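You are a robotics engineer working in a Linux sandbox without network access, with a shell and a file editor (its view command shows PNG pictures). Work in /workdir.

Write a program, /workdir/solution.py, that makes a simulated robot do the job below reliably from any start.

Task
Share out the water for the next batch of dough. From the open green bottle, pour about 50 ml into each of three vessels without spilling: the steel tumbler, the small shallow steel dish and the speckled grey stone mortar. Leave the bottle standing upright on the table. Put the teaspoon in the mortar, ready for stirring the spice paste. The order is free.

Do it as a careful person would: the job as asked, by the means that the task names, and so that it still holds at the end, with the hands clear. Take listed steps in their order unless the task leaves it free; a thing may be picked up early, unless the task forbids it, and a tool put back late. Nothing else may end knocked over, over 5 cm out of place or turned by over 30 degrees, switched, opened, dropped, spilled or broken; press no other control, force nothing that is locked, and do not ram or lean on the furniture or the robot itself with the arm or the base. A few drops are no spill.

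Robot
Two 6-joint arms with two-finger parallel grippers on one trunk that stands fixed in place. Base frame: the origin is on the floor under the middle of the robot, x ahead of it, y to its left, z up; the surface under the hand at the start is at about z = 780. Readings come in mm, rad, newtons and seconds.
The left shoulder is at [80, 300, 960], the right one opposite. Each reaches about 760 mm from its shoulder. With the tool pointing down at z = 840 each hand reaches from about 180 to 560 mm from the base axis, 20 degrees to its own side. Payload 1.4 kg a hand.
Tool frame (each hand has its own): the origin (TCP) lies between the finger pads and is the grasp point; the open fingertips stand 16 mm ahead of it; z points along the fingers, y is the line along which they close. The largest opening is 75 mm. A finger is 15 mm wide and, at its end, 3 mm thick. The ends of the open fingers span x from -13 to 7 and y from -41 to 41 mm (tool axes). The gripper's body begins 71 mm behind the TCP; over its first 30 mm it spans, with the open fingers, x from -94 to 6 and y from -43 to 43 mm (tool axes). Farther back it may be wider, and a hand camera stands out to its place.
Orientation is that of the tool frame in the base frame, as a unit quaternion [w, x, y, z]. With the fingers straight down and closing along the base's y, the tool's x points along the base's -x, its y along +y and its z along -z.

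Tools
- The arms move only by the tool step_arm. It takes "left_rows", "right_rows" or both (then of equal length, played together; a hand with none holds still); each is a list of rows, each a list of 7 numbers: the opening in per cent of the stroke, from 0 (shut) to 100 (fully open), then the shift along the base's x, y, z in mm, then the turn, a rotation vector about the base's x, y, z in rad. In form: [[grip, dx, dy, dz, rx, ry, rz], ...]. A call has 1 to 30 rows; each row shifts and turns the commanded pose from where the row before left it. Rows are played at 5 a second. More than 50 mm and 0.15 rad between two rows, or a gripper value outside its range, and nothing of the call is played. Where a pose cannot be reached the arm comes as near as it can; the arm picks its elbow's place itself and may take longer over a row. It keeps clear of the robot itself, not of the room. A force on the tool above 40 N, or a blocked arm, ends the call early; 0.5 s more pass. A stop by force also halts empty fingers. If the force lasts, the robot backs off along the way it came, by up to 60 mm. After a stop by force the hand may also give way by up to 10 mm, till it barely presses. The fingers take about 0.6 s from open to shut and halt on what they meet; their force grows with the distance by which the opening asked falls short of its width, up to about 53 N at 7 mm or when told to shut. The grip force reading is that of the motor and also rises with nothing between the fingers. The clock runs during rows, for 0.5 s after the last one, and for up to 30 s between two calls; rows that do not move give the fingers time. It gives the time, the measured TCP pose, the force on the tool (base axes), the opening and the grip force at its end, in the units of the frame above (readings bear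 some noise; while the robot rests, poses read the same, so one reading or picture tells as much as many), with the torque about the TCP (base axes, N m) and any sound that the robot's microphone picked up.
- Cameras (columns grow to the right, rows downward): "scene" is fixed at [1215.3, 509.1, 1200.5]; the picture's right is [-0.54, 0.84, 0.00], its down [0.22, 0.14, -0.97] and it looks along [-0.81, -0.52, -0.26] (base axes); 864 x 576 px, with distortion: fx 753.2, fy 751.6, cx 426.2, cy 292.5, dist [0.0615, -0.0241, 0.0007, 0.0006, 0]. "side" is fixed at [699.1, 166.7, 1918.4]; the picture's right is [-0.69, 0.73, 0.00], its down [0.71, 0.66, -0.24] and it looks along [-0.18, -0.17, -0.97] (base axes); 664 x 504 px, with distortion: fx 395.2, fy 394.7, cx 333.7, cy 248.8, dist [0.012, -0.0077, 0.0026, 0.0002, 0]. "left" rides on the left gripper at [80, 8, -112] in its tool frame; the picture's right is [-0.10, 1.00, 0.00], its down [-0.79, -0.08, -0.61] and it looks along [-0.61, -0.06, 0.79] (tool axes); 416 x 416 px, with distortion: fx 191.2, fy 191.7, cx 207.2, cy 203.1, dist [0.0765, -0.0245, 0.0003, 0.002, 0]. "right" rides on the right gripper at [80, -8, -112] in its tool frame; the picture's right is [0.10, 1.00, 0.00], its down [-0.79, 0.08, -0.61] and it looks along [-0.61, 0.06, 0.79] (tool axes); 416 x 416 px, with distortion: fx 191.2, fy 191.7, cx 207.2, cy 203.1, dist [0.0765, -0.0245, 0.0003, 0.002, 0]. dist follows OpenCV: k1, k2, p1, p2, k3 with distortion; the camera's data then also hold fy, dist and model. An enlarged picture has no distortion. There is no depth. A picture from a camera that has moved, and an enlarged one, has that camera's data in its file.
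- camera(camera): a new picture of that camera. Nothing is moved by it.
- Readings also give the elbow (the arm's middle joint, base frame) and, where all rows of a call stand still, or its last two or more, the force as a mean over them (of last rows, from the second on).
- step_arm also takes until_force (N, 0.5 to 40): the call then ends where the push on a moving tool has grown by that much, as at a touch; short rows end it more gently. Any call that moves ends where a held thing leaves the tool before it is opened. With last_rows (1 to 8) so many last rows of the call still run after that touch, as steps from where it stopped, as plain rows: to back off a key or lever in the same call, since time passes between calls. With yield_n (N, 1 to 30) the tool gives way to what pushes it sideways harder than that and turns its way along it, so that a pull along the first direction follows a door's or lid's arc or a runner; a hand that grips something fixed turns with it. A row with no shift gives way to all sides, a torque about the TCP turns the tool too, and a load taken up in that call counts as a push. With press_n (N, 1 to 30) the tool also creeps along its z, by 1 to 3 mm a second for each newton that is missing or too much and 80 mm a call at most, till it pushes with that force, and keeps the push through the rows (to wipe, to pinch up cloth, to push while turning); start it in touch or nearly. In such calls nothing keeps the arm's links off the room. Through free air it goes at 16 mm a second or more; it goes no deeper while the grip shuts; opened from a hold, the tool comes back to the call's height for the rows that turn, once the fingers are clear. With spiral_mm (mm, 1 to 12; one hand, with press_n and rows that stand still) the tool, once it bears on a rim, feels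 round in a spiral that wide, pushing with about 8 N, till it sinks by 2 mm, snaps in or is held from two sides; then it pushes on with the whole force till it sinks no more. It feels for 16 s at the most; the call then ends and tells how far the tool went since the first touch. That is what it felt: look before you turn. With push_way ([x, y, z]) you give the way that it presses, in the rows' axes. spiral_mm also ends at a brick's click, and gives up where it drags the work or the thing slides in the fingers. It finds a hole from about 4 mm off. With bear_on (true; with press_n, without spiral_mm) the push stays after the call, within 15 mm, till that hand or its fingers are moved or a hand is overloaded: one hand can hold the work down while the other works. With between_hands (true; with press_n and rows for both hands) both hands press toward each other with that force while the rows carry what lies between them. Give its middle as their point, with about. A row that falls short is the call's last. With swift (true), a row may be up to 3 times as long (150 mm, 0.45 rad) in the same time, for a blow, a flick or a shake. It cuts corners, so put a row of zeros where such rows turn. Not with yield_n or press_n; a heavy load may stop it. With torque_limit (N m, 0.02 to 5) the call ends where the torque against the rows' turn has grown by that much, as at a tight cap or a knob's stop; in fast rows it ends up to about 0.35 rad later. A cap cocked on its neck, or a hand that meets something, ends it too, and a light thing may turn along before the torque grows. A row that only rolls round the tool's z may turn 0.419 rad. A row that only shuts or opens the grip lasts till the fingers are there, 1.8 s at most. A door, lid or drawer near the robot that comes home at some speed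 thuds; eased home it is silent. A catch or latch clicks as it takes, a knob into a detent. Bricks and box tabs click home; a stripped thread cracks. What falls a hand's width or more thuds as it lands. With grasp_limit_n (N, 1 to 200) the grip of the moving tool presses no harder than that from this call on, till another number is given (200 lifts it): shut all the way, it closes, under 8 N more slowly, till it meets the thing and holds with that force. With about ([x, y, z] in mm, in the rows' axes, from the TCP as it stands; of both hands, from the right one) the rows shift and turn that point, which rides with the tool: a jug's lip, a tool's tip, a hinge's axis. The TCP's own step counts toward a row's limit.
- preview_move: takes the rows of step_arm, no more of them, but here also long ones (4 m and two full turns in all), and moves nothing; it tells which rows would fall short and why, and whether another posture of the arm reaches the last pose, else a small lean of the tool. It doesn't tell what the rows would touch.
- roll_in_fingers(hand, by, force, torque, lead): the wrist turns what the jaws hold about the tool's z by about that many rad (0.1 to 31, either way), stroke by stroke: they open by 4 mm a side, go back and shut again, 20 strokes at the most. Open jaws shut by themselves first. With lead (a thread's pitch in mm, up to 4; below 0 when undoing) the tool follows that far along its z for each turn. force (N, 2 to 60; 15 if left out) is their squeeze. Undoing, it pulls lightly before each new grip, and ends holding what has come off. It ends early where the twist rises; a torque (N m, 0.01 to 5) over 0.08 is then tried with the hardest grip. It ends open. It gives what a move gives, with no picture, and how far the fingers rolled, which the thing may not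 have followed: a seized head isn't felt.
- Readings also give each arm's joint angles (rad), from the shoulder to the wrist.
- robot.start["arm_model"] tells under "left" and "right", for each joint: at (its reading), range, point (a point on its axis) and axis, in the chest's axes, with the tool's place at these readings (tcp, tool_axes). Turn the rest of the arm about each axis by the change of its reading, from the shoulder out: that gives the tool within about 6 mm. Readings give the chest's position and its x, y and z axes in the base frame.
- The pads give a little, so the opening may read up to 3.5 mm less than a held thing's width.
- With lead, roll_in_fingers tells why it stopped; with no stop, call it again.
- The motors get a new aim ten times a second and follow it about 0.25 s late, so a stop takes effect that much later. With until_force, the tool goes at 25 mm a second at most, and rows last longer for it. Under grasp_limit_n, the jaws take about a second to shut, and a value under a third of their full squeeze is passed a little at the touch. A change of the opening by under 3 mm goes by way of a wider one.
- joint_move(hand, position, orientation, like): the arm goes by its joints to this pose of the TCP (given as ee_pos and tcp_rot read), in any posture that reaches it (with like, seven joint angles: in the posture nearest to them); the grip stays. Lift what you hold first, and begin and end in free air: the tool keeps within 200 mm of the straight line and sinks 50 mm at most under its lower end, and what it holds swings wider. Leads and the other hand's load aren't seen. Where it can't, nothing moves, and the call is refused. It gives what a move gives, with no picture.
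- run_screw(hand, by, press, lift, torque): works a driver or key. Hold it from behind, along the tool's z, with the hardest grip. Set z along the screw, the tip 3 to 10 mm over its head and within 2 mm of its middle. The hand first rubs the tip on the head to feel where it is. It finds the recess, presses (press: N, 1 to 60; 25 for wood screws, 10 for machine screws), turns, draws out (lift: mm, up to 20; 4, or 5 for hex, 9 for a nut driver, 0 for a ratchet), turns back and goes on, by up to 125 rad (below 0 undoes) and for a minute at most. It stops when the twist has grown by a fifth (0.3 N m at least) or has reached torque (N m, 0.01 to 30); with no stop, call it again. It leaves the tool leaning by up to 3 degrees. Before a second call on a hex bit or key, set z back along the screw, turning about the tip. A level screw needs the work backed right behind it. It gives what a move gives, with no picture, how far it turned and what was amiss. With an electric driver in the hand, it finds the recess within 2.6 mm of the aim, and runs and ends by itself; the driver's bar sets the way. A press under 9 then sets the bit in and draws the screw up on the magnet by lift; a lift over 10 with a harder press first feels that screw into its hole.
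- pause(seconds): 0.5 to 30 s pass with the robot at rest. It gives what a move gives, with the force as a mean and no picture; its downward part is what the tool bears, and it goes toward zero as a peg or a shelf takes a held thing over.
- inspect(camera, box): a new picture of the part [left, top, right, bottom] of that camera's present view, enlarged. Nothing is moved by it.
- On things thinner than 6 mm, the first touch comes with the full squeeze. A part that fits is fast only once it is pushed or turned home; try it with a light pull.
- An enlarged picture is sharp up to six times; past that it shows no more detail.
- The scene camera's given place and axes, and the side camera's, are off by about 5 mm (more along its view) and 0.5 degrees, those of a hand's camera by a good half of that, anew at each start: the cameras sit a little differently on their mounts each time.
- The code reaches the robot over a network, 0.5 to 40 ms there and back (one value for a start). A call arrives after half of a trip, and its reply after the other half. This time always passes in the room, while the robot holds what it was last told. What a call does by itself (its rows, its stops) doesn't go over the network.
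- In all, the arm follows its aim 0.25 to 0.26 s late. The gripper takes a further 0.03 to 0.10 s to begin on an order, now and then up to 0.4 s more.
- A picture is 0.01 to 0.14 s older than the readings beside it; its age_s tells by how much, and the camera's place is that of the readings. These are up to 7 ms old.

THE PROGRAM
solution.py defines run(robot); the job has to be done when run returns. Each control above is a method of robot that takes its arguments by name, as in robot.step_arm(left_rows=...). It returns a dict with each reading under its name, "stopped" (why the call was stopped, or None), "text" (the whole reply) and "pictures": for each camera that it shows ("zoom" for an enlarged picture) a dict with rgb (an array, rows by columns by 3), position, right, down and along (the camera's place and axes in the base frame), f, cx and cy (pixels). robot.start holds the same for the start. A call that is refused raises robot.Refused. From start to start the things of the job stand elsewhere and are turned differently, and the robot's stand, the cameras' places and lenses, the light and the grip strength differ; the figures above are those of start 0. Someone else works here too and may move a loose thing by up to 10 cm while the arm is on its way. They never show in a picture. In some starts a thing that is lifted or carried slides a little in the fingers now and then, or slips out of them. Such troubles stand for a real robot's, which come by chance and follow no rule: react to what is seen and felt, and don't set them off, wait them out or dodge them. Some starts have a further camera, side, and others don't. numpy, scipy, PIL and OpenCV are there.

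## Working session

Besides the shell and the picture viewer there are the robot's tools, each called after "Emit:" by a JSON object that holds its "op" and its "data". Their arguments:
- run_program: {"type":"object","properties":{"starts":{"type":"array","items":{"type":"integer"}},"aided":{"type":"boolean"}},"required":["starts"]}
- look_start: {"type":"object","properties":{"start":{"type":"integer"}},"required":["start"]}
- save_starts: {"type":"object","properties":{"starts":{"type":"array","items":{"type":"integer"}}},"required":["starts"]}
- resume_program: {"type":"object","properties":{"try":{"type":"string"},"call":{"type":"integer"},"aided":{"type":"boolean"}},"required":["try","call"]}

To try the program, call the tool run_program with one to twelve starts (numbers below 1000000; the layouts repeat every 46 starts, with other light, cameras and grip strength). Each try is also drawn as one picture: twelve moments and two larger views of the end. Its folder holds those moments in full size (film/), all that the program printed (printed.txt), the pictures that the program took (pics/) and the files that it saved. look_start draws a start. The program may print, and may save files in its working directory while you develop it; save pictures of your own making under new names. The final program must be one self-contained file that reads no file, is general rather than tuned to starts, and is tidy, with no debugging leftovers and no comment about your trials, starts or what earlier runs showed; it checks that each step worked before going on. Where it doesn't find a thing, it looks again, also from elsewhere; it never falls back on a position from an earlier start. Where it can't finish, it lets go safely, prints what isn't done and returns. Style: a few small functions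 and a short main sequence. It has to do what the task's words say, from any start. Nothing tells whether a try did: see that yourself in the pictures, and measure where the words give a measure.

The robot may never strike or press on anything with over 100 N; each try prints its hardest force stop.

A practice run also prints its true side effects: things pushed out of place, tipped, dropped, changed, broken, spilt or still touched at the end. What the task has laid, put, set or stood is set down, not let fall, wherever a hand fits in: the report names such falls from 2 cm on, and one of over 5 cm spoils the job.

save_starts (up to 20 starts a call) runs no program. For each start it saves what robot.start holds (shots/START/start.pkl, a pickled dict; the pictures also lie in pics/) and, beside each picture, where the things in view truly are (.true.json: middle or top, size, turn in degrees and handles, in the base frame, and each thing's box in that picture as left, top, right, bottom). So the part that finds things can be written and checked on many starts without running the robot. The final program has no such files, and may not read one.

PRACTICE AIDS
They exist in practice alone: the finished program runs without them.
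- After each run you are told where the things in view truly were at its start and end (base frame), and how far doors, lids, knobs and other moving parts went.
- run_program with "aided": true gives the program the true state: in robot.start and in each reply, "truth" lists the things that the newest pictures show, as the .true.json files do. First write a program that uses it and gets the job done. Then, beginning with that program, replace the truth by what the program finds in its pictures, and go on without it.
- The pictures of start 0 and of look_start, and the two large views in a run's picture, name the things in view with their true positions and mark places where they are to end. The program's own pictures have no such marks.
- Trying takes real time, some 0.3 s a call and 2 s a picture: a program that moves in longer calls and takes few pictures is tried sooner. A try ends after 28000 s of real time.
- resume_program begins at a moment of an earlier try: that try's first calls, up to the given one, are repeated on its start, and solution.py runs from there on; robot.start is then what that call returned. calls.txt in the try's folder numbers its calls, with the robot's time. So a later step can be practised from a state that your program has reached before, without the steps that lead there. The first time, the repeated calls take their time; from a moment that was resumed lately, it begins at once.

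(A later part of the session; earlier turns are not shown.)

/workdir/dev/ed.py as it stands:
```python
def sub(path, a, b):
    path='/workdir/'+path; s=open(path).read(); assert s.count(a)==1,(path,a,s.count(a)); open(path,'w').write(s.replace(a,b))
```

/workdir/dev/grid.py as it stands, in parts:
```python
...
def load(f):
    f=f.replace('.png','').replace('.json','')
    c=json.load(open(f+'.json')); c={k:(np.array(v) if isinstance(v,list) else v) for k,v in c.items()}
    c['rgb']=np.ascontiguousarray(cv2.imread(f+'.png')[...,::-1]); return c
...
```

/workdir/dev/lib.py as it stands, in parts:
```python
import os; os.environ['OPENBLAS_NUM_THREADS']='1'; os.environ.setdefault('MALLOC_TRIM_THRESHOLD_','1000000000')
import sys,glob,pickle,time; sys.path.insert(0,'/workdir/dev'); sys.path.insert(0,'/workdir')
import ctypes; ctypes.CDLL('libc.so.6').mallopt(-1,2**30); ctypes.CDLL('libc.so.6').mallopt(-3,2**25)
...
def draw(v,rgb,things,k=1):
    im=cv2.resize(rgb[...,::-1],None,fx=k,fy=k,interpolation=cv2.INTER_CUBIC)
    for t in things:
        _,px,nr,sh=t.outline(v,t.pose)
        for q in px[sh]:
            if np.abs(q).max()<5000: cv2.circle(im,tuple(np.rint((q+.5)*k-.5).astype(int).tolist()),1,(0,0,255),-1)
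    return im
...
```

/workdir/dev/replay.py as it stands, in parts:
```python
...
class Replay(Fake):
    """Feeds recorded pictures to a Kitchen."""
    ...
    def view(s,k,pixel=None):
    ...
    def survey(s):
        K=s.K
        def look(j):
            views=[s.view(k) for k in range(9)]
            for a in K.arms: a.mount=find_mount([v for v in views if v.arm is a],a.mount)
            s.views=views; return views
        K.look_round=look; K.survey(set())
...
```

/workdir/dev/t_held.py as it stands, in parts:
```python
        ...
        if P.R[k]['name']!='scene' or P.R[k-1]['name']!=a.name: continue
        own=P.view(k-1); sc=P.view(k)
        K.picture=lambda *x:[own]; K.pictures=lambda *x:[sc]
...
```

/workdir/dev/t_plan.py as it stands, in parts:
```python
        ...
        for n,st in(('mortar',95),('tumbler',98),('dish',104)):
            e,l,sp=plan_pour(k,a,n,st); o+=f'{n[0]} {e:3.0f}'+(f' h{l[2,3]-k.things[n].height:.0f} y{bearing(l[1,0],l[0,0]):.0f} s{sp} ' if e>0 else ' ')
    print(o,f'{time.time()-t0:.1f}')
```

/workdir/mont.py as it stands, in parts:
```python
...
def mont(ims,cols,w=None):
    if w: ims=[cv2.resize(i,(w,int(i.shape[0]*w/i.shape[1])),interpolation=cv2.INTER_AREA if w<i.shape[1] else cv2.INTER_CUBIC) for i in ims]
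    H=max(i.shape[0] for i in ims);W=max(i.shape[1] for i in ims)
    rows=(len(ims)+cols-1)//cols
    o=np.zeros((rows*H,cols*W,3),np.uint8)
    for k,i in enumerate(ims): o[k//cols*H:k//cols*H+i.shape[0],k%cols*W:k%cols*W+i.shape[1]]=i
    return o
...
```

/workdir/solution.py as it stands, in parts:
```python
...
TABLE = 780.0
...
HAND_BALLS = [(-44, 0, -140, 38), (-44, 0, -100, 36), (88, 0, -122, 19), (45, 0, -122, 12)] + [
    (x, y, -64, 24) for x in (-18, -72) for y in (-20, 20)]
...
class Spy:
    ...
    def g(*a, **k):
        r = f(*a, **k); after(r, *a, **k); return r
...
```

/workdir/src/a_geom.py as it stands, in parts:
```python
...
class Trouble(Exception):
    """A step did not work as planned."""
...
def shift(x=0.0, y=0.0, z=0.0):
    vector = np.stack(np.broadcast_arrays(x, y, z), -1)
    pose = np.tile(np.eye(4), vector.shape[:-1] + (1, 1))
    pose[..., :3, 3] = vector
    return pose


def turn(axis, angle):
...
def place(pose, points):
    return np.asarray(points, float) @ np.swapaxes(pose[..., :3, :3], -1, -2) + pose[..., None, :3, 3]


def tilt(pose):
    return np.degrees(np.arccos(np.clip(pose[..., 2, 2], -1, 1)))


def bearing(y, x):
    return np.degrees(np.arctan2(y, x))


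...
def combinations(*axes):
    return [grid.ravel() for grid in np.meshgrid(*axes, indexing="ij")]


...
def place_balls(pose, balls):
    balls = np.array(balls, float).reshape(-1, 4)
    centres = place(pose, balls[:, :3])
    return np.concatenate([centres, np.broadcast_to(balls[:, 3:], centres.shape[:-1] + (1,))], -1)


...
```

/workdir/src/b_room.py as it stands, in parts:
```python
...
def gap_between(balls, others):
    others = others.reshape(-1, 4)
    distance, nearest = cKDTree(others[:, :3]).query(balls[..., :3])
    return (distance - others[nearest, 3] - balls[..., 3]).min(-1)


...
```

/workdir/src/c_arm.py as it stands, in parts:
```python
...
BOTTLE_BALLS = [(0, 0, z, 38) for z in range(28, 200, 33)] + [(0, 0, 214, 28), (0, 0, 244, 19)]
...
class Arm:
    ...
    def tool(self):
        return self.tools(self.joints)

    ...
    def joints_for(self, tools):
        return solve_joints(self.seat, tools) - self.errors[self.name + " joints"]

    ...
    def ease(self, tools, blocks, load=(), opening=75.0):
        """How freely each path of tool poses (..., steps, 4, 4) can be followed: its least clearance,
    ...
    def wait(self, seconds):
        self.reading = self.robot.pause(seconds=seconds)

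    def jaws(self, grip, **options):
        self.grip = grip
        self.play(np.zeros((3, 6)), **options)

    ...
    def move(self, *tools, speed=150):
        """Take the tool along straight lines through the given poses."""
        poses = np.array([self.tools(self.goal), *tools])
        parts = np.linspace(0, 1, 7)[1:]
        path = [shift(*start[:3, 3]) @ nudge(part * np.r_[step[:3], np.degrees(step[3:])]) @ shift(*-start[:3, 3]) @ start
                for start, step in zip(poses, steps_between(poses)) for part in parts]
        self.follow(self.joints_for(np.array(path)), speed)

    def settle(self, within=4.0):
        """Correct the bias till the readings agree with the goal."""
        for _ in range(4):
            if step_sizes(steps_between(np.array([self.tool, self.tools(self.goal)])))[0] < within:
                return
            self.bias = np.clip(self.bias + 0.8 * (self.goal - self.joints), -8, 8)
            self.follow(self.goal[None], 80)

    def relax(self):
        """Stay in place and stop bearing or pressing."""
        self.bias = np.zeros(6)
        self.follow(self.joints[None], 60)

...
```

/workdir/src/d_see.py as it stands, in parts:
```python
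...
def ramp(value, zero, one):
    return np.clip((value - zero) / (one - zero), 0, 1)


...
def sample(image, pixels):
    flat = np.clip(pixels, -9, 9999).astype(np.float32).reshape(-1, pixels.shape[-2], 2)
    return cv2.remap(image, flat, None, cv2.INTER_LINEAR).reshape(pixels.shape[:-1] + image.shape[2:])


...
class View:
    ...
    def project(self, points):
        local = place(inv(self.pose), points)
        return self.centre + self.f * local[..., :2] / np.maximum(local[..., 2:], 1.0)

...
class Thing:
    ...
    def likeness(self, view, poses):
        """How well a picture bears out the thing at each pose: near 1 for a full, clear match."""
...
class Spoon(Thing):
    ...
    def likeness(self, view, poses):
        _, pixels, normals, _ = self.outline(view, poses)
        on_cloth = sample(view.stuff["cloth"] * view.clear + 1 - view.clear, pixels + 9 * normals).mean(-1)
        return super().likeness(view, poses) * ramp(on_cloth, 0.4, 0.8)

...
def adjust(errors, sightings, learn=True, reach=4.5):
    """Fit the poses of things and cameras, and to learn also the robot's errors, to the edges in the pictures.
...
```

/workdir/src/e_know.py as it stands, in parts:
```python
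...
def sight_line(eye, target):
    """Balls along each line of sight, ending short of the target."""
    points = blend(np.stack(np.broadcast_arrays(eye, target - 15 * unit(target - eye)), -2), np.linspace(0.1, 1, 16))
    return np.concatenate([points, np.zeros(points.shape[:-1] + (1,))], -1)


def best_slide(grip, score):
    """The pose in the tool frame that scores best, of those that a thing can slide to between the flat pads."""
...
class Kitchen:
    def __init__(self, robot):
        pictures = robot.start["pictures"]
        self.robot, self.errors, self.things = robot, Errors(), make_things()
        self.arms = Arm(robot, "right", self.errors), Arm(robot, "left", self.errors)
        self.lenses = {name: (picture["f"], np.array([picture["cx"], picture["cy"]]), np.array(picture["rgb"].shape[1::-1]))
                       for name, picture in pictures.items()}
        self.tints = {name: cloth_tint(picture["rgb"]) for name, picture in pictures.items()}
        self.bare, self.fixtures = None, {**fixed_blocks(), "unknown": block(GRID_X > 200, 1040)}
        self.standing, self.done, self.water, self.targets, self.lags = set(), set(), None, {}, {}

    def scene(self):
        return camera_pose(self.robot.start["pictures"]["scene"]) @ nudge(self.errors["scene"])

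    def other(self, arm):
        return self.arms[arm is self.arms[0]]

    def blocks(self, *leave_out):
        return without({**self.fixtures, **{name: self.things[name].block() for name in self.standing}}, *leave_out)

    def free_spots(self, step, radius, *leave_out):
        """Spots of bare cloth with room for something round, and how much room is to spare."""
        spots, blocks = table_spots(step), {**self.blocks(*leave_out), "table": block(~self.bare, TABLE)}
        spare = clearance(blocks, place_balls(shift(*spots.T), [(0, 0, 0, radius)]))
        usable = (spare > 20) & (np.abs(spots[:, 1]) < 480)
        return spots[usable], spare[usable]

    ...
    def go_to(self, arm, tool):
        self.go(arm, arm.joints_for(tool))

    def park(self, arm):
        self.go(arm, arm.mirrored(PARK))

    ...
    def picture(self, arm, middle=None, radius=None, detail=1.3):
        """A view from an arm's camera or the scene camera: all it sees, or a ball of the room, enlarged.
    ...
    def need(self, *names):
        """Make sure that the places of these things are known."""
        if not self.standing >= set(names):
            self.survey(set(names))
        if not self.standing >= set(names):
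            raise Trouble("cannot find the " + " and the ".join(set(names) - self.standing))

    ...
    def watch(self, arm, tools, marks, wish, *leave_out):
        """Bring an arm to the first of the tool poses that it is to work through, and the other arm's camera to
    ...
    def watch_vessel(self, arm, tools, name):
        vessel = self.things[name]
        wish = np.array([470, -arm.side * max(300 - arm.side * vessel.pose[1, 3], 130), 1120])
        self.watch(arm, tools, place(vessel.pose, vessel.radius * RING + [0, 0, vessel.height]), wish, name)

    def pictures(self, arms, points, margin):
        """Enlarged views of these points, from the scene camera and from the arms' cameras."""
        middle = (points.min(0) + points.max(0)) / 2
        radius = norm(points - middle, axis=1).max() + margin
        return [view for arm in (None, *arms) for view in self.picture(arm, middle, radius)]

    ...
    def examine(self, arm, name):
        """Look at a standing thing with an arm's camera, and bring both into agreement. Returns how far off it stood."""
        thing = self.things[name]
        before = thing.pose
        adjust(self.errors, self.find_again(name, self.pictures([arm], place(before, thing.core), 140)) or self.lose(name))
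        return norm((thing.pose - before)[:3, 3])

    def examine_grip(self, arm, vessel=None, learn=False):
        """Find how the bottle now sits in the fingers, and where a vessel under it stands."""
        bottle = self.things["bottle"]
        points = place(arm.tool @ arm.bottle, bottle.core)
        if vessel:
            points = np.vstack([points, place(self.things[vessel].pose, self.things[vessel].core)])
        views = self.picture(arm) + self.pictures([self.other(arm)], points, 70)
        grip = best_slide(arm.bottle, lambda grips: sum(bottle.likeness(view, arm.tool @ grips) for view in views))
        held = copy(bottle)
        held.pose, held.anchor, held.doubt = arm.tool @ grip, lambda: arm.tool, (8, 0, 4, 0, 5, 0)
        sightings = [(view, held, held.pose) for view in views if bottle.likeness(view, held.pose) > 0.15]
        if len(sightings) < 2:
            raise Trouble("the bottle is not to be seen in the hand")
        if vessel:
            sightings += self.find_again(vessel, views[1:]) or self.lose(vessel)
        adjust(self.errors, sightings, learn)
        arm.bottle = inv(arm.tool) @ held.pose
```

```bash
cd /workdir && sed -i "s/own=P.view(k-1);/own=P.view(k-1,float(os.environ.get('PX',1)));/" dev/t_held.py && for px in 1.8 2.6; do echo PX $px; rm -f /tmp/bad_*; (PX=$px UPTO=e python3 dev/t_held.py 011_start0 011_start3 > /tmp/a.txt 2>&1 &  PX=$px UPTO=e python3 dev/t_held.py 011_start46 011_start47 > /tmp/b.txt 2>&1; wait); cat /tmp/a.txt /tmp/b.txt | grep -E "BAD|mean|rror"; done
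```

```text
PX 1.8
011_start0 mean [14.68  3.01 -0.26  0.13] sd [2.87 2.51 2.08 0.45] max [11.06  6.17  7.15  1.24]
  BAD 42 [ -1.13 -19.15] -0.3 [ 11.64 -16.11   5.5 ] [0.42, 0.44]
  BAD 47 [  9.79 -17.32] 0.3 [ 11.61 -16.12   5.49] [0.39, 0.41]
  BAD 48 [ 10.44 -17.4 ] 0.3 [ 11.61 -16.12   5.49] [0.38, 0.41]
011_start3 mean [-0.69  0.13  1.22 -0.22] sd [2.22 2.47 2.06 1.41] max [ 6.07 10.03  6.43  5.69]
  BAD 33 [9.43 4.17] -14.0 [ 23.64   7.68 -12.32] [0.65, 0.45]
  BAD 39 [22.97 12.05] -14.7 [ 23.82   9.45 -15.53] [0.66, 0.09]
  BAD 43 [21.87 14.09] -18.5 [ 34.75  12.61 -13.93] [0.67, 0.0]
011_start46 mean [ 6.89  3.28  0.55 -0.1 ] sd [3.14 2.82 2.02 0.51] max [10.86  9.59  4.09  1.34]
  BAD 47 [1.24 3.34] -0.6 [-0.08 -0.38  0.14] [0.66, -0.02]
  BAD 48 [1.24 3.34] -0.6 [-0.08 -0.38  0.14] [0.66, -0.02]
011_start47 mean [ 9.43 -2.58  3.29 -0.11] sd [2.67 1.91 1.5  0.34] max [5.61 5.96 3.59 0.65]
PX 2.6
  BAD 49 [-23.75   2.54] 1.4 [ 0.09 -0.35  0.05] [0.56, 0.34]
011_start0 mean [15.44  4.02 -0.04  0.17] sd [3.34 3.51 2.2  0.46] max [15.62 13.25  7.61  1.26]
  BAD 42 [ -4.74 -23.64] 4.1 [ 11.64 -16.11   5.5 ] [0.52, 0.09]
011_start3 mean [-0.07  0.08  1.    0.03] sd [2.93 2.34 1.66 0.63] max [10.28  8.14  5.41  2.3 ]
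  BAD 33 [9.01 3.8 ] -14.0 [ 23.64   7.68 -12.32] [0.66, 0.45]
  BAD 39 [22.86 12.4 ] -14.6 [ 23.82   9.45 -15.53] [0.67, 0.1]
  BAD 43 [21.95 14.3 ] -18.4 [ 34.75  12.61 -13.93] [0.68, 0.0]
011_start46 mean [ 7.16  3.51  0.6  -0.09] sd [3.27 2.99 1.95 0.55] max [10.78  9.87  4.05  1.37]
  BAD 42 [3.8  5.56] 2.6 [ 0.08 -0.08 -0.02] [0.71, 0.7]
  BAD 47 [1.27 3.55] -0.6 [-0.08 -0.38  0.14] [0.66, -0.03]
  BAD 48 [1.27 3.55] -0.6 [-0.08 -0.38  0.14] [0.66, -0.03]
011_start47 mean [ 9.51 -2.59  3.26 -0.11] sd [3.02 2.24 1.54 0.34] max [6.53 8.12 3.67 0.66]
```

```bash
cd /workdir && cat > dev/t_own.py <<'E'
from replay import *
folder='011_start3'
P=Replay(folder); P.survey(); K=P.K
T=pickle.load(open(f'/workdir/runs/{folder}/truefit.pkl','rb')); a=K.arms[0]; b=K.things['bottle']
BODY=shift(3,0,112)@turn('y',96); byn={r['n']:k for k,r in enumerate(P.R)}; ims=[]
for i in (47,36):
    v=P.view(byn[T['n'][i]]-1)
    for z,sw in((-26,6.3),(-18.5,.5)):
        b.pose=a.tool@shift(10,0,z)@turn('y',sw)@inv(BODY); print(i,b.likeness(v,b.pose)); ims.append(draw(v,v.rgb,[b],1.5))
    ims.append(cv2.resize(cv2.cvtColor((v.stuff['green']*255).astype(np.uint8),cv2.COLOR_GRAY2BGR),None,fx=1.5,fy=1.5))
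cv2.imwrite('/workdir/v/g.png',mont(ims,3,520))
E
UPTO=e python3 dev/t_own.py
```

```text
47 0.4410878393251303
47 0.23747201833322978
36 0.4469666990448335
36 0.25790698367392295
```

View /workdir/v/g.png

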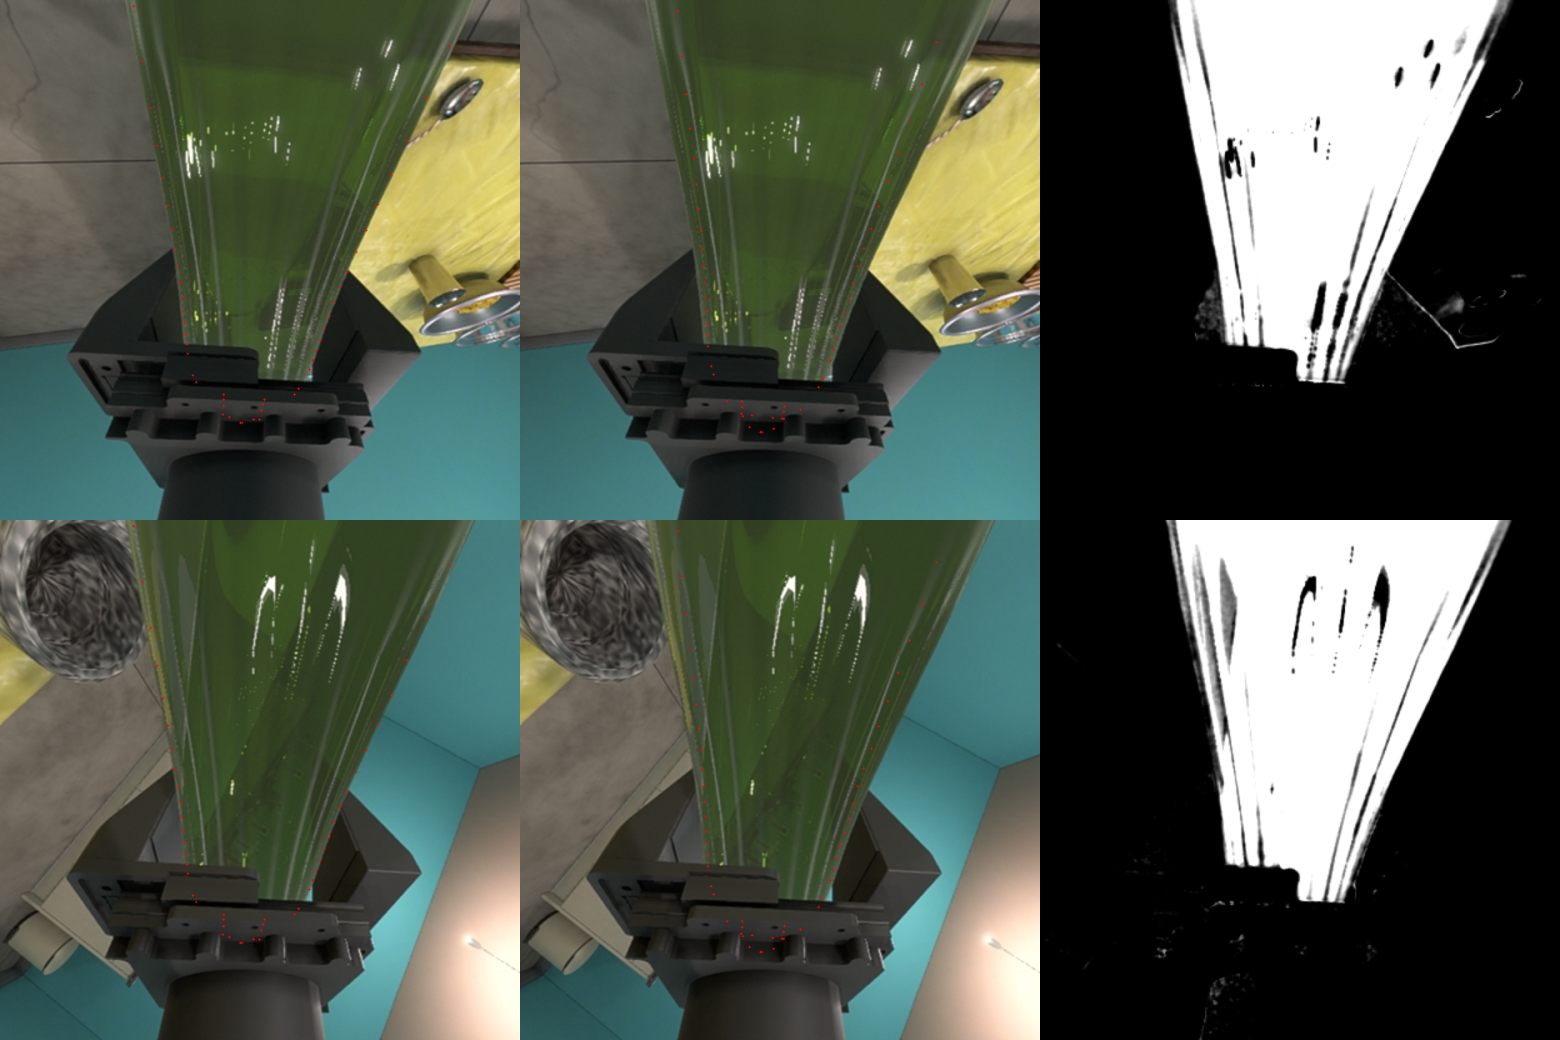

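```bash
cd /workdir && python3 - <<'E'
import sys; sys.path.insert(0,'dev')
from ed import sub
sub('src/e_know.py','''        grip = best_slide(arm.bottle, lambda grips: sum(bottle.likeness(view, arm.tool @ grips) for view in views))
''','''        grip = best_slide(arm.bottle, lambda grips: sum((1 + 2 * (view.arm is arm)) * bottle.likeness(view, arm.tool @ grips) for view in views))
''')
E
rm -f /tmp/bad_*; (UPTO=e python3 dev/t_held.py 011_start0 011_start3 > /tmp/a.txt 2>&1 &  UPTO=e python3 dev/t_held.py 011_start46 011_start47 > /tmp/b.txt 2>&1; wait); cat /tmp/a.txt /tmp/b.txt | grep -E "BAD|mean|rror"
```

```text
011_start0 mean [14.7   3.17 -0.16  0.12] sd [2.47 2.05 2.02 0.43] max [8.56 4.88 7.58 1.23]
  BAD 42 [  6.57 -26.33] 5.7 [ 11.64 -16.11   5.5 ] [0.49, 0.08]
  BAD 47 [  9.73 -25.47] 7.4 [ 11.61 -16.12   5.49] [0.52, 0.0]
  BAD 48 [  9.73 -25.47] 7.4 [ 11.61 -16.12   5.49] [0.52, -0.0]
011_start3 mean [-0.72  0.44  0.86  0.1 ] sd [1.84 1.97 1.51 0.44] max [5.18 6.81 4.49 1.14]
  BAD 34 [15.61  6.12] -15.1 [ 23.64   7.68 -12.33] [0.62, 0.76]
  BAD 39 [22.13 11.38] -14.8 [ 23.82   9.45 -15.53] [0.64, 0.1]
  BAD 43 [21.73 13.98] -18.4 [ 34.75  12.61 -13.93] [0.62, 0.0]
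011_start46 mean [ 6.85  3.53  0.9  -0.17] sd [2.9  3.26 1.96 0.47] max [10.49 10.06  3.91  1.1 ]
  BAD 47 [0.67 3.25] -0.7 [-0.08 -0.38  0.14] [0.64, -0.02]
  BAD 48 [0.67 3.25] -0.7 [-0.08 -0.38  0.14] [0.64, -0.02]
011_start47 mean [ 9.38 -2.43  3.18 -0.06] sd [2.52 1.82 1.46 0.31] max [5.42 6.3  3.83 0.63]
```

```bash
cd /workdir && cat > src/f_job.py <<'E'


# ---------------------------------------------------------------- taking the bottle and standing it down

BODY, NECK = shift(3, 0, 112) @ turn("y", 96), shift(-2, 0, 246) @ turn("y", 130)
YAWS = turn("z", np.arange(-180, 180, 10))
ENOUGH = 12.0


def way_in(tools):
    """From above and behind, along the fingers to each grasp, and straight up."""
    back = tools @ shift(z=-75)
    return np.stack([shift(z=80) @ back, back, tools, shift(z=130) @ tools], -3)


def best_grasps(arm, spots, grip, blocks):
    """For a bottle on each spot: the ease of the best grasp, the bottle's pose turned to suit it, and how strained
    the arm is by a bent wrist or a stretched elbow."""
    poses = shift(*spots.T)[:, None] @ YAWS
    eases, joints = arm.ease(way_in(poses @ grip), blocks), arm.joints_for(poses @ grip)
    strain = 0.06 * np.abs(joints[..., 4]) + 0.15 * np.maximum(100 - joints[..., 2], 0)
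    best = range(len(spots)), (eases - strain).argmax(1)
    return eases[best], poses[best], strain[best]


def grasp_ease(kitchen, arm, grip):
    return best_grasps(arm, kitchen.things["bottle"].pose[None, :3, 3], grip, kitchen.blocks("bottle"))[0][0]


def lift_bottle(kitchen, arm, grip):
    bottle = kitchen.things["bottle"]
    bottle.pose = best_grasps(arm, bottle.pose[None, :3, 3], grip, kitchen.blocks("bottle"))[1][0]
    facing = bottle.pose[:3, :3].copy()
    kitchen.park(kitchen.other(arm))
    kitchen.go_to(arm, way_in(bottle.pose @ grip)[0])
    for up, back in ((80, 75), (0, 75), (0, 52), (0, 32)):
        arm.move(shift(z=up) @ bottle.pose @ grip @ shift(z=-back))
        arm.settle()
        if kitchen.examine(arm, "bottle") > 25:
            raise Trouble("the bottle has been moved")
        bottle.pose[:3, :3] = facing
    for back in (32, 16, 0):
        arm.move(bottle.pose @ grip @ shift(z=-back), speed=60)
        arm.settle(2.5)
    arm.jaws(0, grasp_limit_n=40)
    if not (60 < arm.opening < 74 if grip is BODY else 25 < arm.opening < 45):
        raise Trouble("the fingers missed the bottle")
    arm.bottle = inv(grip)
    kitchen.standing.remove("bottle")
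    arm.move(shift(z=140) @ bottle.pose @ grip, speed=110)
    arm.settle(6)


def standing_grip(arm):
    """The tool's pose over the spot where it stands the bottle down. If the bottle has slid so that the hand would
    meet the table first, it is let lean a little."""
    leans = np.arange(0, 12, 2.0)
    grips = shift(z=0.55 * leans) @ turn("y", leans) @ inv(arm.bottle)
    lowest = (place_balls(grips, HAND_BALLS) @ [0, 0, 1, -1]).min(1)
    return grips[np.minimum(lowest, ENOUGH + 1).argmax()]


def free_stand(kitchen, arm, taker):
    """A free spot for the bottle: one where taker can grasp its body, or else one out of the spoon's way."""
    blocks, (spots, free) = kitchen.blocks(), kitchen.free_spots(24, 37)
    eases, poses, strain = best_grasps(arm, spots, standing_grip(arm), blocks)
    merit = 0.15 * np.minimum(free, 70) - strain
    if taker:
        taken, _, strain = best_grasps(taker, spots, BODY, blocks)
        eases, merit = np.minimum(eases, taken), merit - strain
    else:
        for name in kitchen.standing & {"spoon", "mortar"}:
            thing = kitchen.things[name].pose[:3, 3]
            merit += 0.08 * np.minimum(norm(spots - thing, axis=1), 250)
            merit -= 8 * (gap_between(place_balls(poses, BOTTLE_BALLS), sight_line(kitchen.scene()[:3, 3], thing)) < 60)
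    if eases.max(initial=-1) < 0:
        raise Trouble("no free spot for the bottle")
    return poses[(merit + np.minimum(eases, 22) + 9 * np.minimum(eases, ENOUGH)).argmax()]


def let_go_bottle(kitchen, arm):
    kitchen.things["bottle"].pose = shift(*(arm.tool @ arm.bottle)[:2, 3], TABLE)
    kitchen.standing.add("bottle")
    arm.bottle = None
    arm.jaws(100)
    arm.move(*way_in(arm.tools(arm.goal))[1::-1], speed=90)


def stand_bottle(kitchen, arm, taker=None):
    pose = free_stand(kitchen, arm, taker)
    kitchen.park(kitchen.other(arm))
    kitchen.go_to(arm, shift(z=130) @ pose @ standing_grip(arm))
    for up in (130, 25):
        arm.move(shift(z=up) @ pose @ standing_grip(arm), speed=110)
        arm.settle()
        kitchen.examine_grip(arm)
    for up in (12, -8):
        arm.move(shift(z=up) @ pose @ standing_grip(arm), speed=35)
    arm.relax()
    let_go_bottle(kitchen, arm)
    kitchen.examine(arm, "bottle")


def sits_badly(arm):
    slide = arm.bottle @ BODY
    return norm([slide[0, 3] / 32, slide[2, 3] / 14, bearing(slide[0, 2], slide[0, 0]) / 13]) > 1


def take_bottle(kitchen, arm):
    """Get the bottle's body squarely into this hand, first standing it on a handier spot if need be."""
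    for holder in kitchen.arms:
        if holder.bottle is not None and (holder is not arm or sits_badly(arm)):
            stand_bottle(kitchen, holder, arm)
    if arm.bottle is None and grasp_ease(kitchen, arm, BODY) < ENOUGH:
        best, helper, grip = max(((grasp_ease(kitchen, helper, grip) + 5 * (helper is arm), helper, grip)
                                  for helper in kitchen.arms for grip in (NECK, BODY)), key=lambda choice: choice[0])
        if best < 5:
            raise Trouble("no hand can get at the bottle")
        lift_bottle(kitchen, helper, grip)
        stand_bottle(kitchen, helper, arm)
    if arm.bottle is None:
        lift_bottle(kitchen, arm, BODY)


# ---------------------------------------------------------------- measuring the water

LEVELS, LEVEL_VOLUMES = (0, 5, 11, 71), (0, 13, 36, 274)


def water_level(kitchen, view, rough):
    """The height of the water over the bottle's foot, from the ring that its surface draws: brighter under the far
    half of the ring, greyer under the near half."""
    bottle = copy(kitchen.things["bottle"])
    poses = shift(*combinations(range(-4, 5), range(-4, 5), range(-8, 9))) @ rough
    bottle.pose, bottle.doubt = poses[bottle.likeness(view, poses).argmax()], (3, 3, 3, 0.6, 0.6, 0)
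    adjust(kitchen.errors, [(view, bottle, bottle.pose)], learn=False, reach=3)
    heights = np.arange(1, 72, 0.25)
    middles, score = place(bottle.pose, heights[:, None] * [0, 0, 1]), 0
    x, y, _ = view.pose[:3, 3] - middles[0]
    for half, shade in ((0, (1, 0.4, -0.67)), (180, (1, 0, 0))):
        arc = turn("z", bearing(y, x) + half + np.linspace(-60, 60, 60))[:, :3, 0]
        ring = middles[:, None] + np.interp(heights, (0, 4, 10), (28, 32, 34.8))[:, None, None] * arc
        strip = np.log(np.maximum(sample(view.image, view.project(ring)) @ shade, 0.05))
        score += np.tanh(-80 * ndimage.gaussian_filter1d(strip, 2.4, axis=0, order=1)).mean(1)
    return heights[(score * (heights > 3.5)).argmax()]


def gauge(kitchen, arm):
    """Hold the bottle upright before the cameras, and read its water till two readings agree."""
    levels = []
    for aside, lift in ((90, 210), (140, 170), (40, 240)):
        pose = shift(540, aside * arm.side, TABLE + lift) @ turn("z", -15 * arm.side)
        water = place(pose, [(0, 0, 40)])
        kitchen.watch(arm, (pose @ inv(arm.bottle))[None], water + 70 * arm.side * np.array([0, -1, 0]), water[0] + [-30, -240 * arm.side, 60])
        arm.settle(6)
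        kitchen.examine_grip(arm)
        pose = arm.tool @ arm.bottle
        views = kitchen.pictures([kitchen.other(arm)], place(pose, [(0, 0, 30)]), 62, detail=0.5)
        levels = np.sort([*levels, *(water_level(kitchen, view, pose) for view in views)])
        if np.diff(levels).min(initial=np.inf) < 2.5:
            return np.interp(levels[np.diff(levels).argmin():][:2].mean(), LEVELS, LEVEL_VOLUMES)
    raise Trouble("the water level cannot be read")


# ---------------------------------------------------------------- pouring

DOSE, VESSELS = 50.0, ("mortar", "tumbler", "dish")
TILTS, TILT_VOLUMES = (115, 105, 103, 101, 99, 98, 97, 96, 95, 94, 93, 92, 91), (5, 20, 26, 35, 46, 54, 65, 80, 100, 123, 149, 177, 206)


def tilt_for(volume):
    """The tilt of the bottle at which this much water stays in it."""
    return np.interp(volume, TILT_VOLUMES, TILTS)


def tipped(lip, spin, angle):
    """The bottle's pose when tipped about its lip toward the x of lip; short of level it is held higher."""
    rise = np.interp(angle, (70, 83, 89), (140, 55, 0))
    return shift(z=rise) @ lip @ shift(-6) @ turn("y", angle) @ shift(-15, 0, -254) @ turn("z", spin)


def plan_pour(kitchen, arm, name, steepest):
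    """The best way to pour into a vessel: its ease, the lip's pose in the vessel's frame, the bottle's spin, and the
    arm's posture. At a spin of a right angle, a swing of the bottle between the pads does not change its tilt."""
    vessel, grip = kitchen.things[name], BODY if arm.bottle is None else inv(arm.bottle)
    heading, spin, height = combinations(np.arange(-180, 180, 10), np.arange(-135, 136, 15), (22, 34, 48, 65))
    lips = shift(z=vessel.height + height) @ turn("z", heading)
    tools = tipped((vessel.pose @ lips)[:, None], spin[:, None], np.array([70, 83, 89, steepest])) @ grip
    joints = arm.joints_for(tools[:, 2])
    eases = arm.ease(tools, kitchen.blocks("bottle"), place_balls(inv(grip), BOTTLE_BALLS))
    eases = np.minimum(eases, 22) * (0.3 + 0.7 * ramp(joints[:, 2], 20, 65))
    merit = eases - 0.2 * height - (16 if steepest < 100 else 4) * np.abs(np.cos(np.radians(spin))) - 0.04 * np.abs(joints[:, 4])
    if name in kitchen.lags:
        merit -= 0.3 * np.minimum(np.abs(joints - kitchen.lags[name][1]).max(1), 25)
    best = (merit + 3 * np.minimum(eases, 8)).argmax()
    return eases[best], lips[best], spin[best], joints[best]


def fitness_to_pour(kitchen, arm, name):
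    """Ranks the arms: able to fill this vessel, holding the bottle already, able to fill the rest, to grasp."""
    able = {other: min(plan_pour(kitchen, arm, other, 104)[0], ENOUGH) for other in VESSELS if other in kitchen.standing - kitchen.done}
    return able[name], arm.bottle is not None, min(able.values()), "bottle" in kitchen.standing and grasp_ease(kitchen, arm, BODY)


def tip(kitchen, arm, name, lip, spin, angle):
    """Line the level bottle up with a vessel by the pictures, tip it to an angle, let it run and take it away.
    Returns the tilt that it reached, or None if it could not be lined up."""
    def tools(*angles):
        return tipped(place_of_vessel @ lip, spin, np.array(angles, float)) @ inv(arm.bottle)

    vessel = kitchen.things[name]
    place_of_vessel, aim = vessel.pose, 83
    kitchen.watch_vessel(arm, tools(70, 83, 89, angle), name)
    arm.settle(8)
    try:
        for _ in range(4):
            arm.move(*tools(aim), speed=90)
            arm.settle(3.5)
            kitchen.examine_grip(arm, name, learn=name not in kitchen.lags)
            miss = norm(place(arm.tool @ arm.bottle - tipped(vessel.pose @ lip, spin, aim), [(0, 0, 254)]))
            if miss > 35 or sits_badly(arm):
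                return None
            place_of_vessel = vessel.pose
            if aim == 89 and miss < 8:
                break
            aim = 89
        else:
            return None
        kitchen.water = None
        for short in (1.6, 0.6, 0):
            aim += max(angle - short - tilt(arm.tool @ arm.bottle), 0)
            arm.move(*tools(aim), speed=18)
        arm.wait(2.5)
        kitchen.examine_grip(arm)
        return tilt(arm.tool @ arm.bottle)
    finally:
        if arm.opening > 20:
            arm.move(*tools(min(aim, 88)), speed=50)
            arm.move(*tools(83, 70))


def pour(kitchen, name):
    """Pour one dose in a few goes, coming up to it from below. The water read after each go tells by how much the
    bottle's true tilt leads the reckoned one, for as long as the arm keeps to that posture."""
    kitchen.need(name, *["bottle"] * all(arm.bottle is None for arm in kitchen.arms))
    arm = max(kitchen.arms, key=lambda arm: fitness_to_pour(kitchen, arm, name))
    for _ in range(10):
        take_bottle(kitchen, arm)
        if kitchen.water is None:
            kitchen.water = gauge(kitchen, arm)
        target = kitchen.targets.setdefault(name, kitchen.water - DOSE)
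        if kitchen.water < target + 5:
            return
        angle = max(tilt_for(target), tilt_for(kitchen.water) + 0.3)
        room, lip, spin, joints = plan_pour(kitchen, arm, name, angle + 2)
        if room < 3:
            raise Trouble(f"no room to pour into the {name}")
        lead, posture = kitchen.lags.get(name, (0, np.inf))
        caution = 1.5 * ramp(np.abs(joints - posture).max(), 5, 45)
        reached = tip(kitchen, arm, name, lip, spin, angle - lead - caution)
        if reached:
            kitchen.water = gauge(kitchen, arm)
            kitchen.lags[name] = tilt_for(kitchen.water) - reached, joints
    raise Trouble(f"the {name} did not get its full share")
E
python3 - <<'E'
import sys; sys.path.insert(0,'/workdir/dev')
from ed import sub
sub('src/e_know.py','''    def pictures(self, arms, points, margin):''','''    def pictures(self, arms, points, margin, detail=1.3):''')
sub('src/e_know.py','''self.picture(arm, middle, radius)]''','''self.picture(arm, middle, radius, detail)]''')
sub('src/e_know.py','''        if len(sightings) < 2:''','''        if len(sightings) < (2 if vessel else 1):''')
E
sed -i 's/kitchen\.lags/kitchen.leads/g; s/self\.lags/self.leads/' src/f_job.py src/e_know.py
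sed -i 's/e,l,sp=plan_pour/e,l,sp,_=plan_pour/' dev/t_plan.py; UPTO=f python3 dev/t_plan.py
```

```text
 0 | r body   4 neck  40 m  20 h65 y-140 s90 t  22 h34 y130 s-90 d  22 h48 y-40 s75 | l body  18 neck -52 m -26 t  21 h34 y-130 s90 d  22 h48 y50 s-75  0.6
 1 | r body  -3 neck  40 m  20 h65 y-110 s90 t  20 h34 y-80 s90 d  22 h48 y-50 s75 | l body  18 neck -43 m  20 h65 y-140 s90 t  14 h34 y-110 s90 d  22 h48 y-120 s75  0.5
 2 | r body  18 neck -193 m  17 h65 y50 s-90 t  21 h34 y-70 s90 d  22 h48 y-50 s75 | l body -50 neck -324 m -116 t  21 h34 y-110 s90 d  22 h48 y-130 s75  0.5
 3 | r body  18 neck  40 m  20 h65 y-150 s90 t  20 h34 y-70 s90 d  22 h48 y120 s-75 | l body  18 neck -101 m -26 t  20 h34 y30 s-90 d  22 h48 y-130 s75  0.6
 4 | r body  -4 neck  40 m  20 h65 y-130 s90 t  22 h34 y90 s-90 d  22 h48 y140 s-75 | l body  18 neck -44 m -42 t -24 d  22 h48 y70 s-75  0.6
 5 | r body  18 neck  40 m  20 h65 y-150 s90 t  21 h34 y110 s-90 d  22 h48 y-50 s75 | l body  18 neck -207 m -37 t  21 h34 y40 s-90 d  22 h48 y70 s-75  0.6
 6 | r body  18 neck  40 m  20 h65 y110 s-90 t  22 h34 y90 s-90 d  22 h48 y130 s-75 | l body  18 neck -149 m -11 t   8 h34 y20 s-90 d  22 h48 y-110 s75  0.5
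 7 | r body -10 neck  40 m  20 h65 y130 s-90 t  21 h34 y-60 s90 d  22 h48 y-50 s75 | l body  16 neck  40 m  20 h65 y-130 s90 t  18 h48 y-100 s90 d  22 h48 y-120 s75  0.6
 8 | r body  18 neck  40 m  20 h65 y-130 s90 t  21 h34 y-70 s90 d  22 h48 y-40 s75 | l body  18 neck -183 m  13 h65 y-120 s90 t  -2 d  22 h48 y-110 s75  0.5
 9 | r body  14 neck  40 m  20 h65 y-140 s90 t  21 h34 y100 s-90 d  22 h48 y-50 s75 | l body  18 neck -29 m -32 t  10 h34 y30 s-90 d  22 h48 y-120 s75  0.5
10 | r body  18 neck  40 m  20 h65 y-110 s90 t  22 h34 y-90 s90 d  22 h48 y-50 s75 | l body  18 neck -29 m  20 h65 y30 s-90 t  22 h34 y-90 s90 d  22 h48 y60 s-75  0.6
11 | r body  18 neck  40 m  22 h65 y60 s-75 t  22 h34 y-70 s90 d  22 h48 y-50 s75 | l body  18 neck  40 m -23 t  14 h34 y20 s-90 d  22 h48 y-110 s75  0.5
12 | r body  18 neck  40 m  20 h65 y-140 s90 t  22 h34 y-90 s90 d  22 h48 y-40 s75 | l body  18 neck -149 m -13 t  22 h34 y90 s-90 d  22 h48 y-110 s75  0.6
13 | r body   4 neck  40 m  21 h65 y80 s-90 t  22 h34 y-80 s90 d  22 h48 y-50 s75 | l body  18 neck  -3 m -47 t  21 h34 y-120 s90 d  22 h48 y-110 s75  0.6
14 | r body  18 neck  40 m  21 h65 y80 s-90 t  22 h34 y-90 s90 d  22 h48 y140 s-75 | l body  18 neck -72 m -40 t  22 h34 y-110 s90 d  22 h48 y-120 s75  0.6
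15 | r body  18 neck  40 m  20 h65 y-140 s90 t  22 h34 y90 s-90 d  22 h48 y120 s-75 | l body  18 neck -142 m -17 t -14 d  22 h48 y-120 s75  0.6
16 | r body  18 neck  40 m  20 h65 y100 s-90 t  20 h34 y-100 s90 d  22 h48 y-50 s75 | l body  18 neck -162 m -22 t  21 h34 y20 s-90 d  22 h48 y-120 s75  0.6
17 | r body  18 neck -126 m  20 h65 y120 s-90 t -54 d  13 h48 y120 s-75 | l body  -3 neck  40 m  20 h65 y-120 s90 t  21 h34 y100 s-90 d  22 h48 y90 s-60  0.7
18 | r body  -3 neck  40 m  20 h65 y130 s-90 t  22 h34 y130 s-90 d  22 h48 y140 s-60 | l body  18 neck  40 m  20 h65 y-130 s90 t  22 h34 y90 s-90 d  22 h48 y50 s-75  0.6
19 | r body  18 neck  40 m  20 h65 y-140 s90 t  21 h34 y-60 s90 d  22 h48 y-50 s75 | l body  18 neck   9 m -31 t  21 h34 y60 s-90 d  22 h48 y-110 s60  0.6
20 | r body  18 neck  40 m  20 h65 y-130 s90 t  22 h34 y90 s-90 d  22 h48 y-50 s75 | l body  18 neck -73 m -69 t  12 h34 y20 s-90 d  22 h48 y-120 s75  0.6
21 | r body  18 neck  40 m  20 h65 y110 s-90 t  22 h34 y110 s-90 d  22 h48 y-50 s75 | l body  18 neck  40 m -29 t  20 h34 y30 s-90 d  22 h48 y50 s-75  0.6
22 | r body  18 neck  40 m  20 h65 y90 s-90 t  22 h34 y-90 s90 d  22 h48 y-40 s75 | l body  18 neck -135 m -33 t  14 h34 y30 s-90 d  22 h48 y50 s-75  0.5
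23 | r body   4 neck  40 m  20 h65 y120 s-90 t  20 h34 y-70 s90 d  22 h48 y140 s-75 | l body  18 neck  40 m  18 h65 y-120 s90 t -11 d  22 h48 y-110 s60  0.6
24 | r body -29 neck  40 m  20 h65 y-120 s90 t  21 h34 y-120 s90 d  22 h48 y-40 s75 | l body  18 neck -34 m -17 t  22 h34 y40 s-90 d  22 h48 y-120 s75  0.6
25 | r body  18 neck  40 m  20 h65 y-100 s90 t  22 h34 y-90 s90 d  22 h48 y-50 s75 | l body   8 neck -128 m  16 h65 y-120 s90 t -11 d  22 h48 y-130 s75  0.5
26 | r body  18 neck  40 m  20 h65 y-140 s90 t  22 h34 y90 s-90 d  22 h48 y-50 s75 | l body  18 neck -64 m -67 t  21 h34 y-120 s90 d  22 h48 y-130 s75  0.6
27 | r body  18 neck  40 m  20 h65 y-150 s90 t  21 h34 y-70 s90 d  22 h48 y-40 s75 | l body  18 neck -152 m -37 t  21 h34 y50 s-90 d  22 h48 y-110 s75  0.6
28 | r body -53 neck  40 m  20 h65 y110 s-90 t  22 h34 y-90 s90 d  22 h48 y-50 s75 | l body  18 neck -24 m -30 t  22 h34 y60 s-90 d  22 h48 y-130 s75  0.6
29 | r body  15 neck  40 m  20 h65 y-130 s90 t  20 h34 y100 s-90 d  22 h48 y140 s-75 | l body  18 neck -115 m -36 t -19 d  22 h48 y60 s-60  0.5
30 | r body  17 neck  40 m  20 h65 y100 s-90 t  22 h34 y90 s-90 d  22 h48 y-40 s75 | l body  18 neck -113 m -18 t  12 h34 y30 s-90 d  22 h48 y-120 s75  0.6
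31 | r body  18 neck  40 m  20 h65 y100 s-90 t  22 h34 y-180 s-90 d  22 h48 y-50 s75 | l body  18 neck  40 m -29 t  22 h34 y-150 s90 d  22 h48 y-120 s75  0.6
32 | r body  18 neck  40 m  20 h65 y120 s-90 t  20 h34 y-80 s90 d  22 h48 y140 s-75 | l body   6 neck  40 m  17 h65 y10 s-90 t  22 h34 y0 s-90 d  22 h48 y-110 s45  0.6
33 | r body  13 neck  40 m  22 h65 y60 s-75 t  22 h34 y-90 s90 d  22 h48 y-40 s75 | l body  18 neck -85 m -23 t  21 h34 y40 s-90 d  22 h48 y60 s-75  0.6
34 | r body  18 neck  40 m  20 h65 y-140 s90 t  22 h34 y90 s-90 d  22 h48 y140 s-75 | l body  18 neck -93 m -29 t  11 h34 y40 s-90 d  22 h48 y-110 s60  0.5
35 | r body  18 neck  40 m  20 h65 y-120 s90 t  21 h34 y-60 s90 d  22 h48 y130 s-75 | l body  16 neck -174 m -69 t  21 h34 y60 s-90 d  22 h48 y-140 s75  0.5
```

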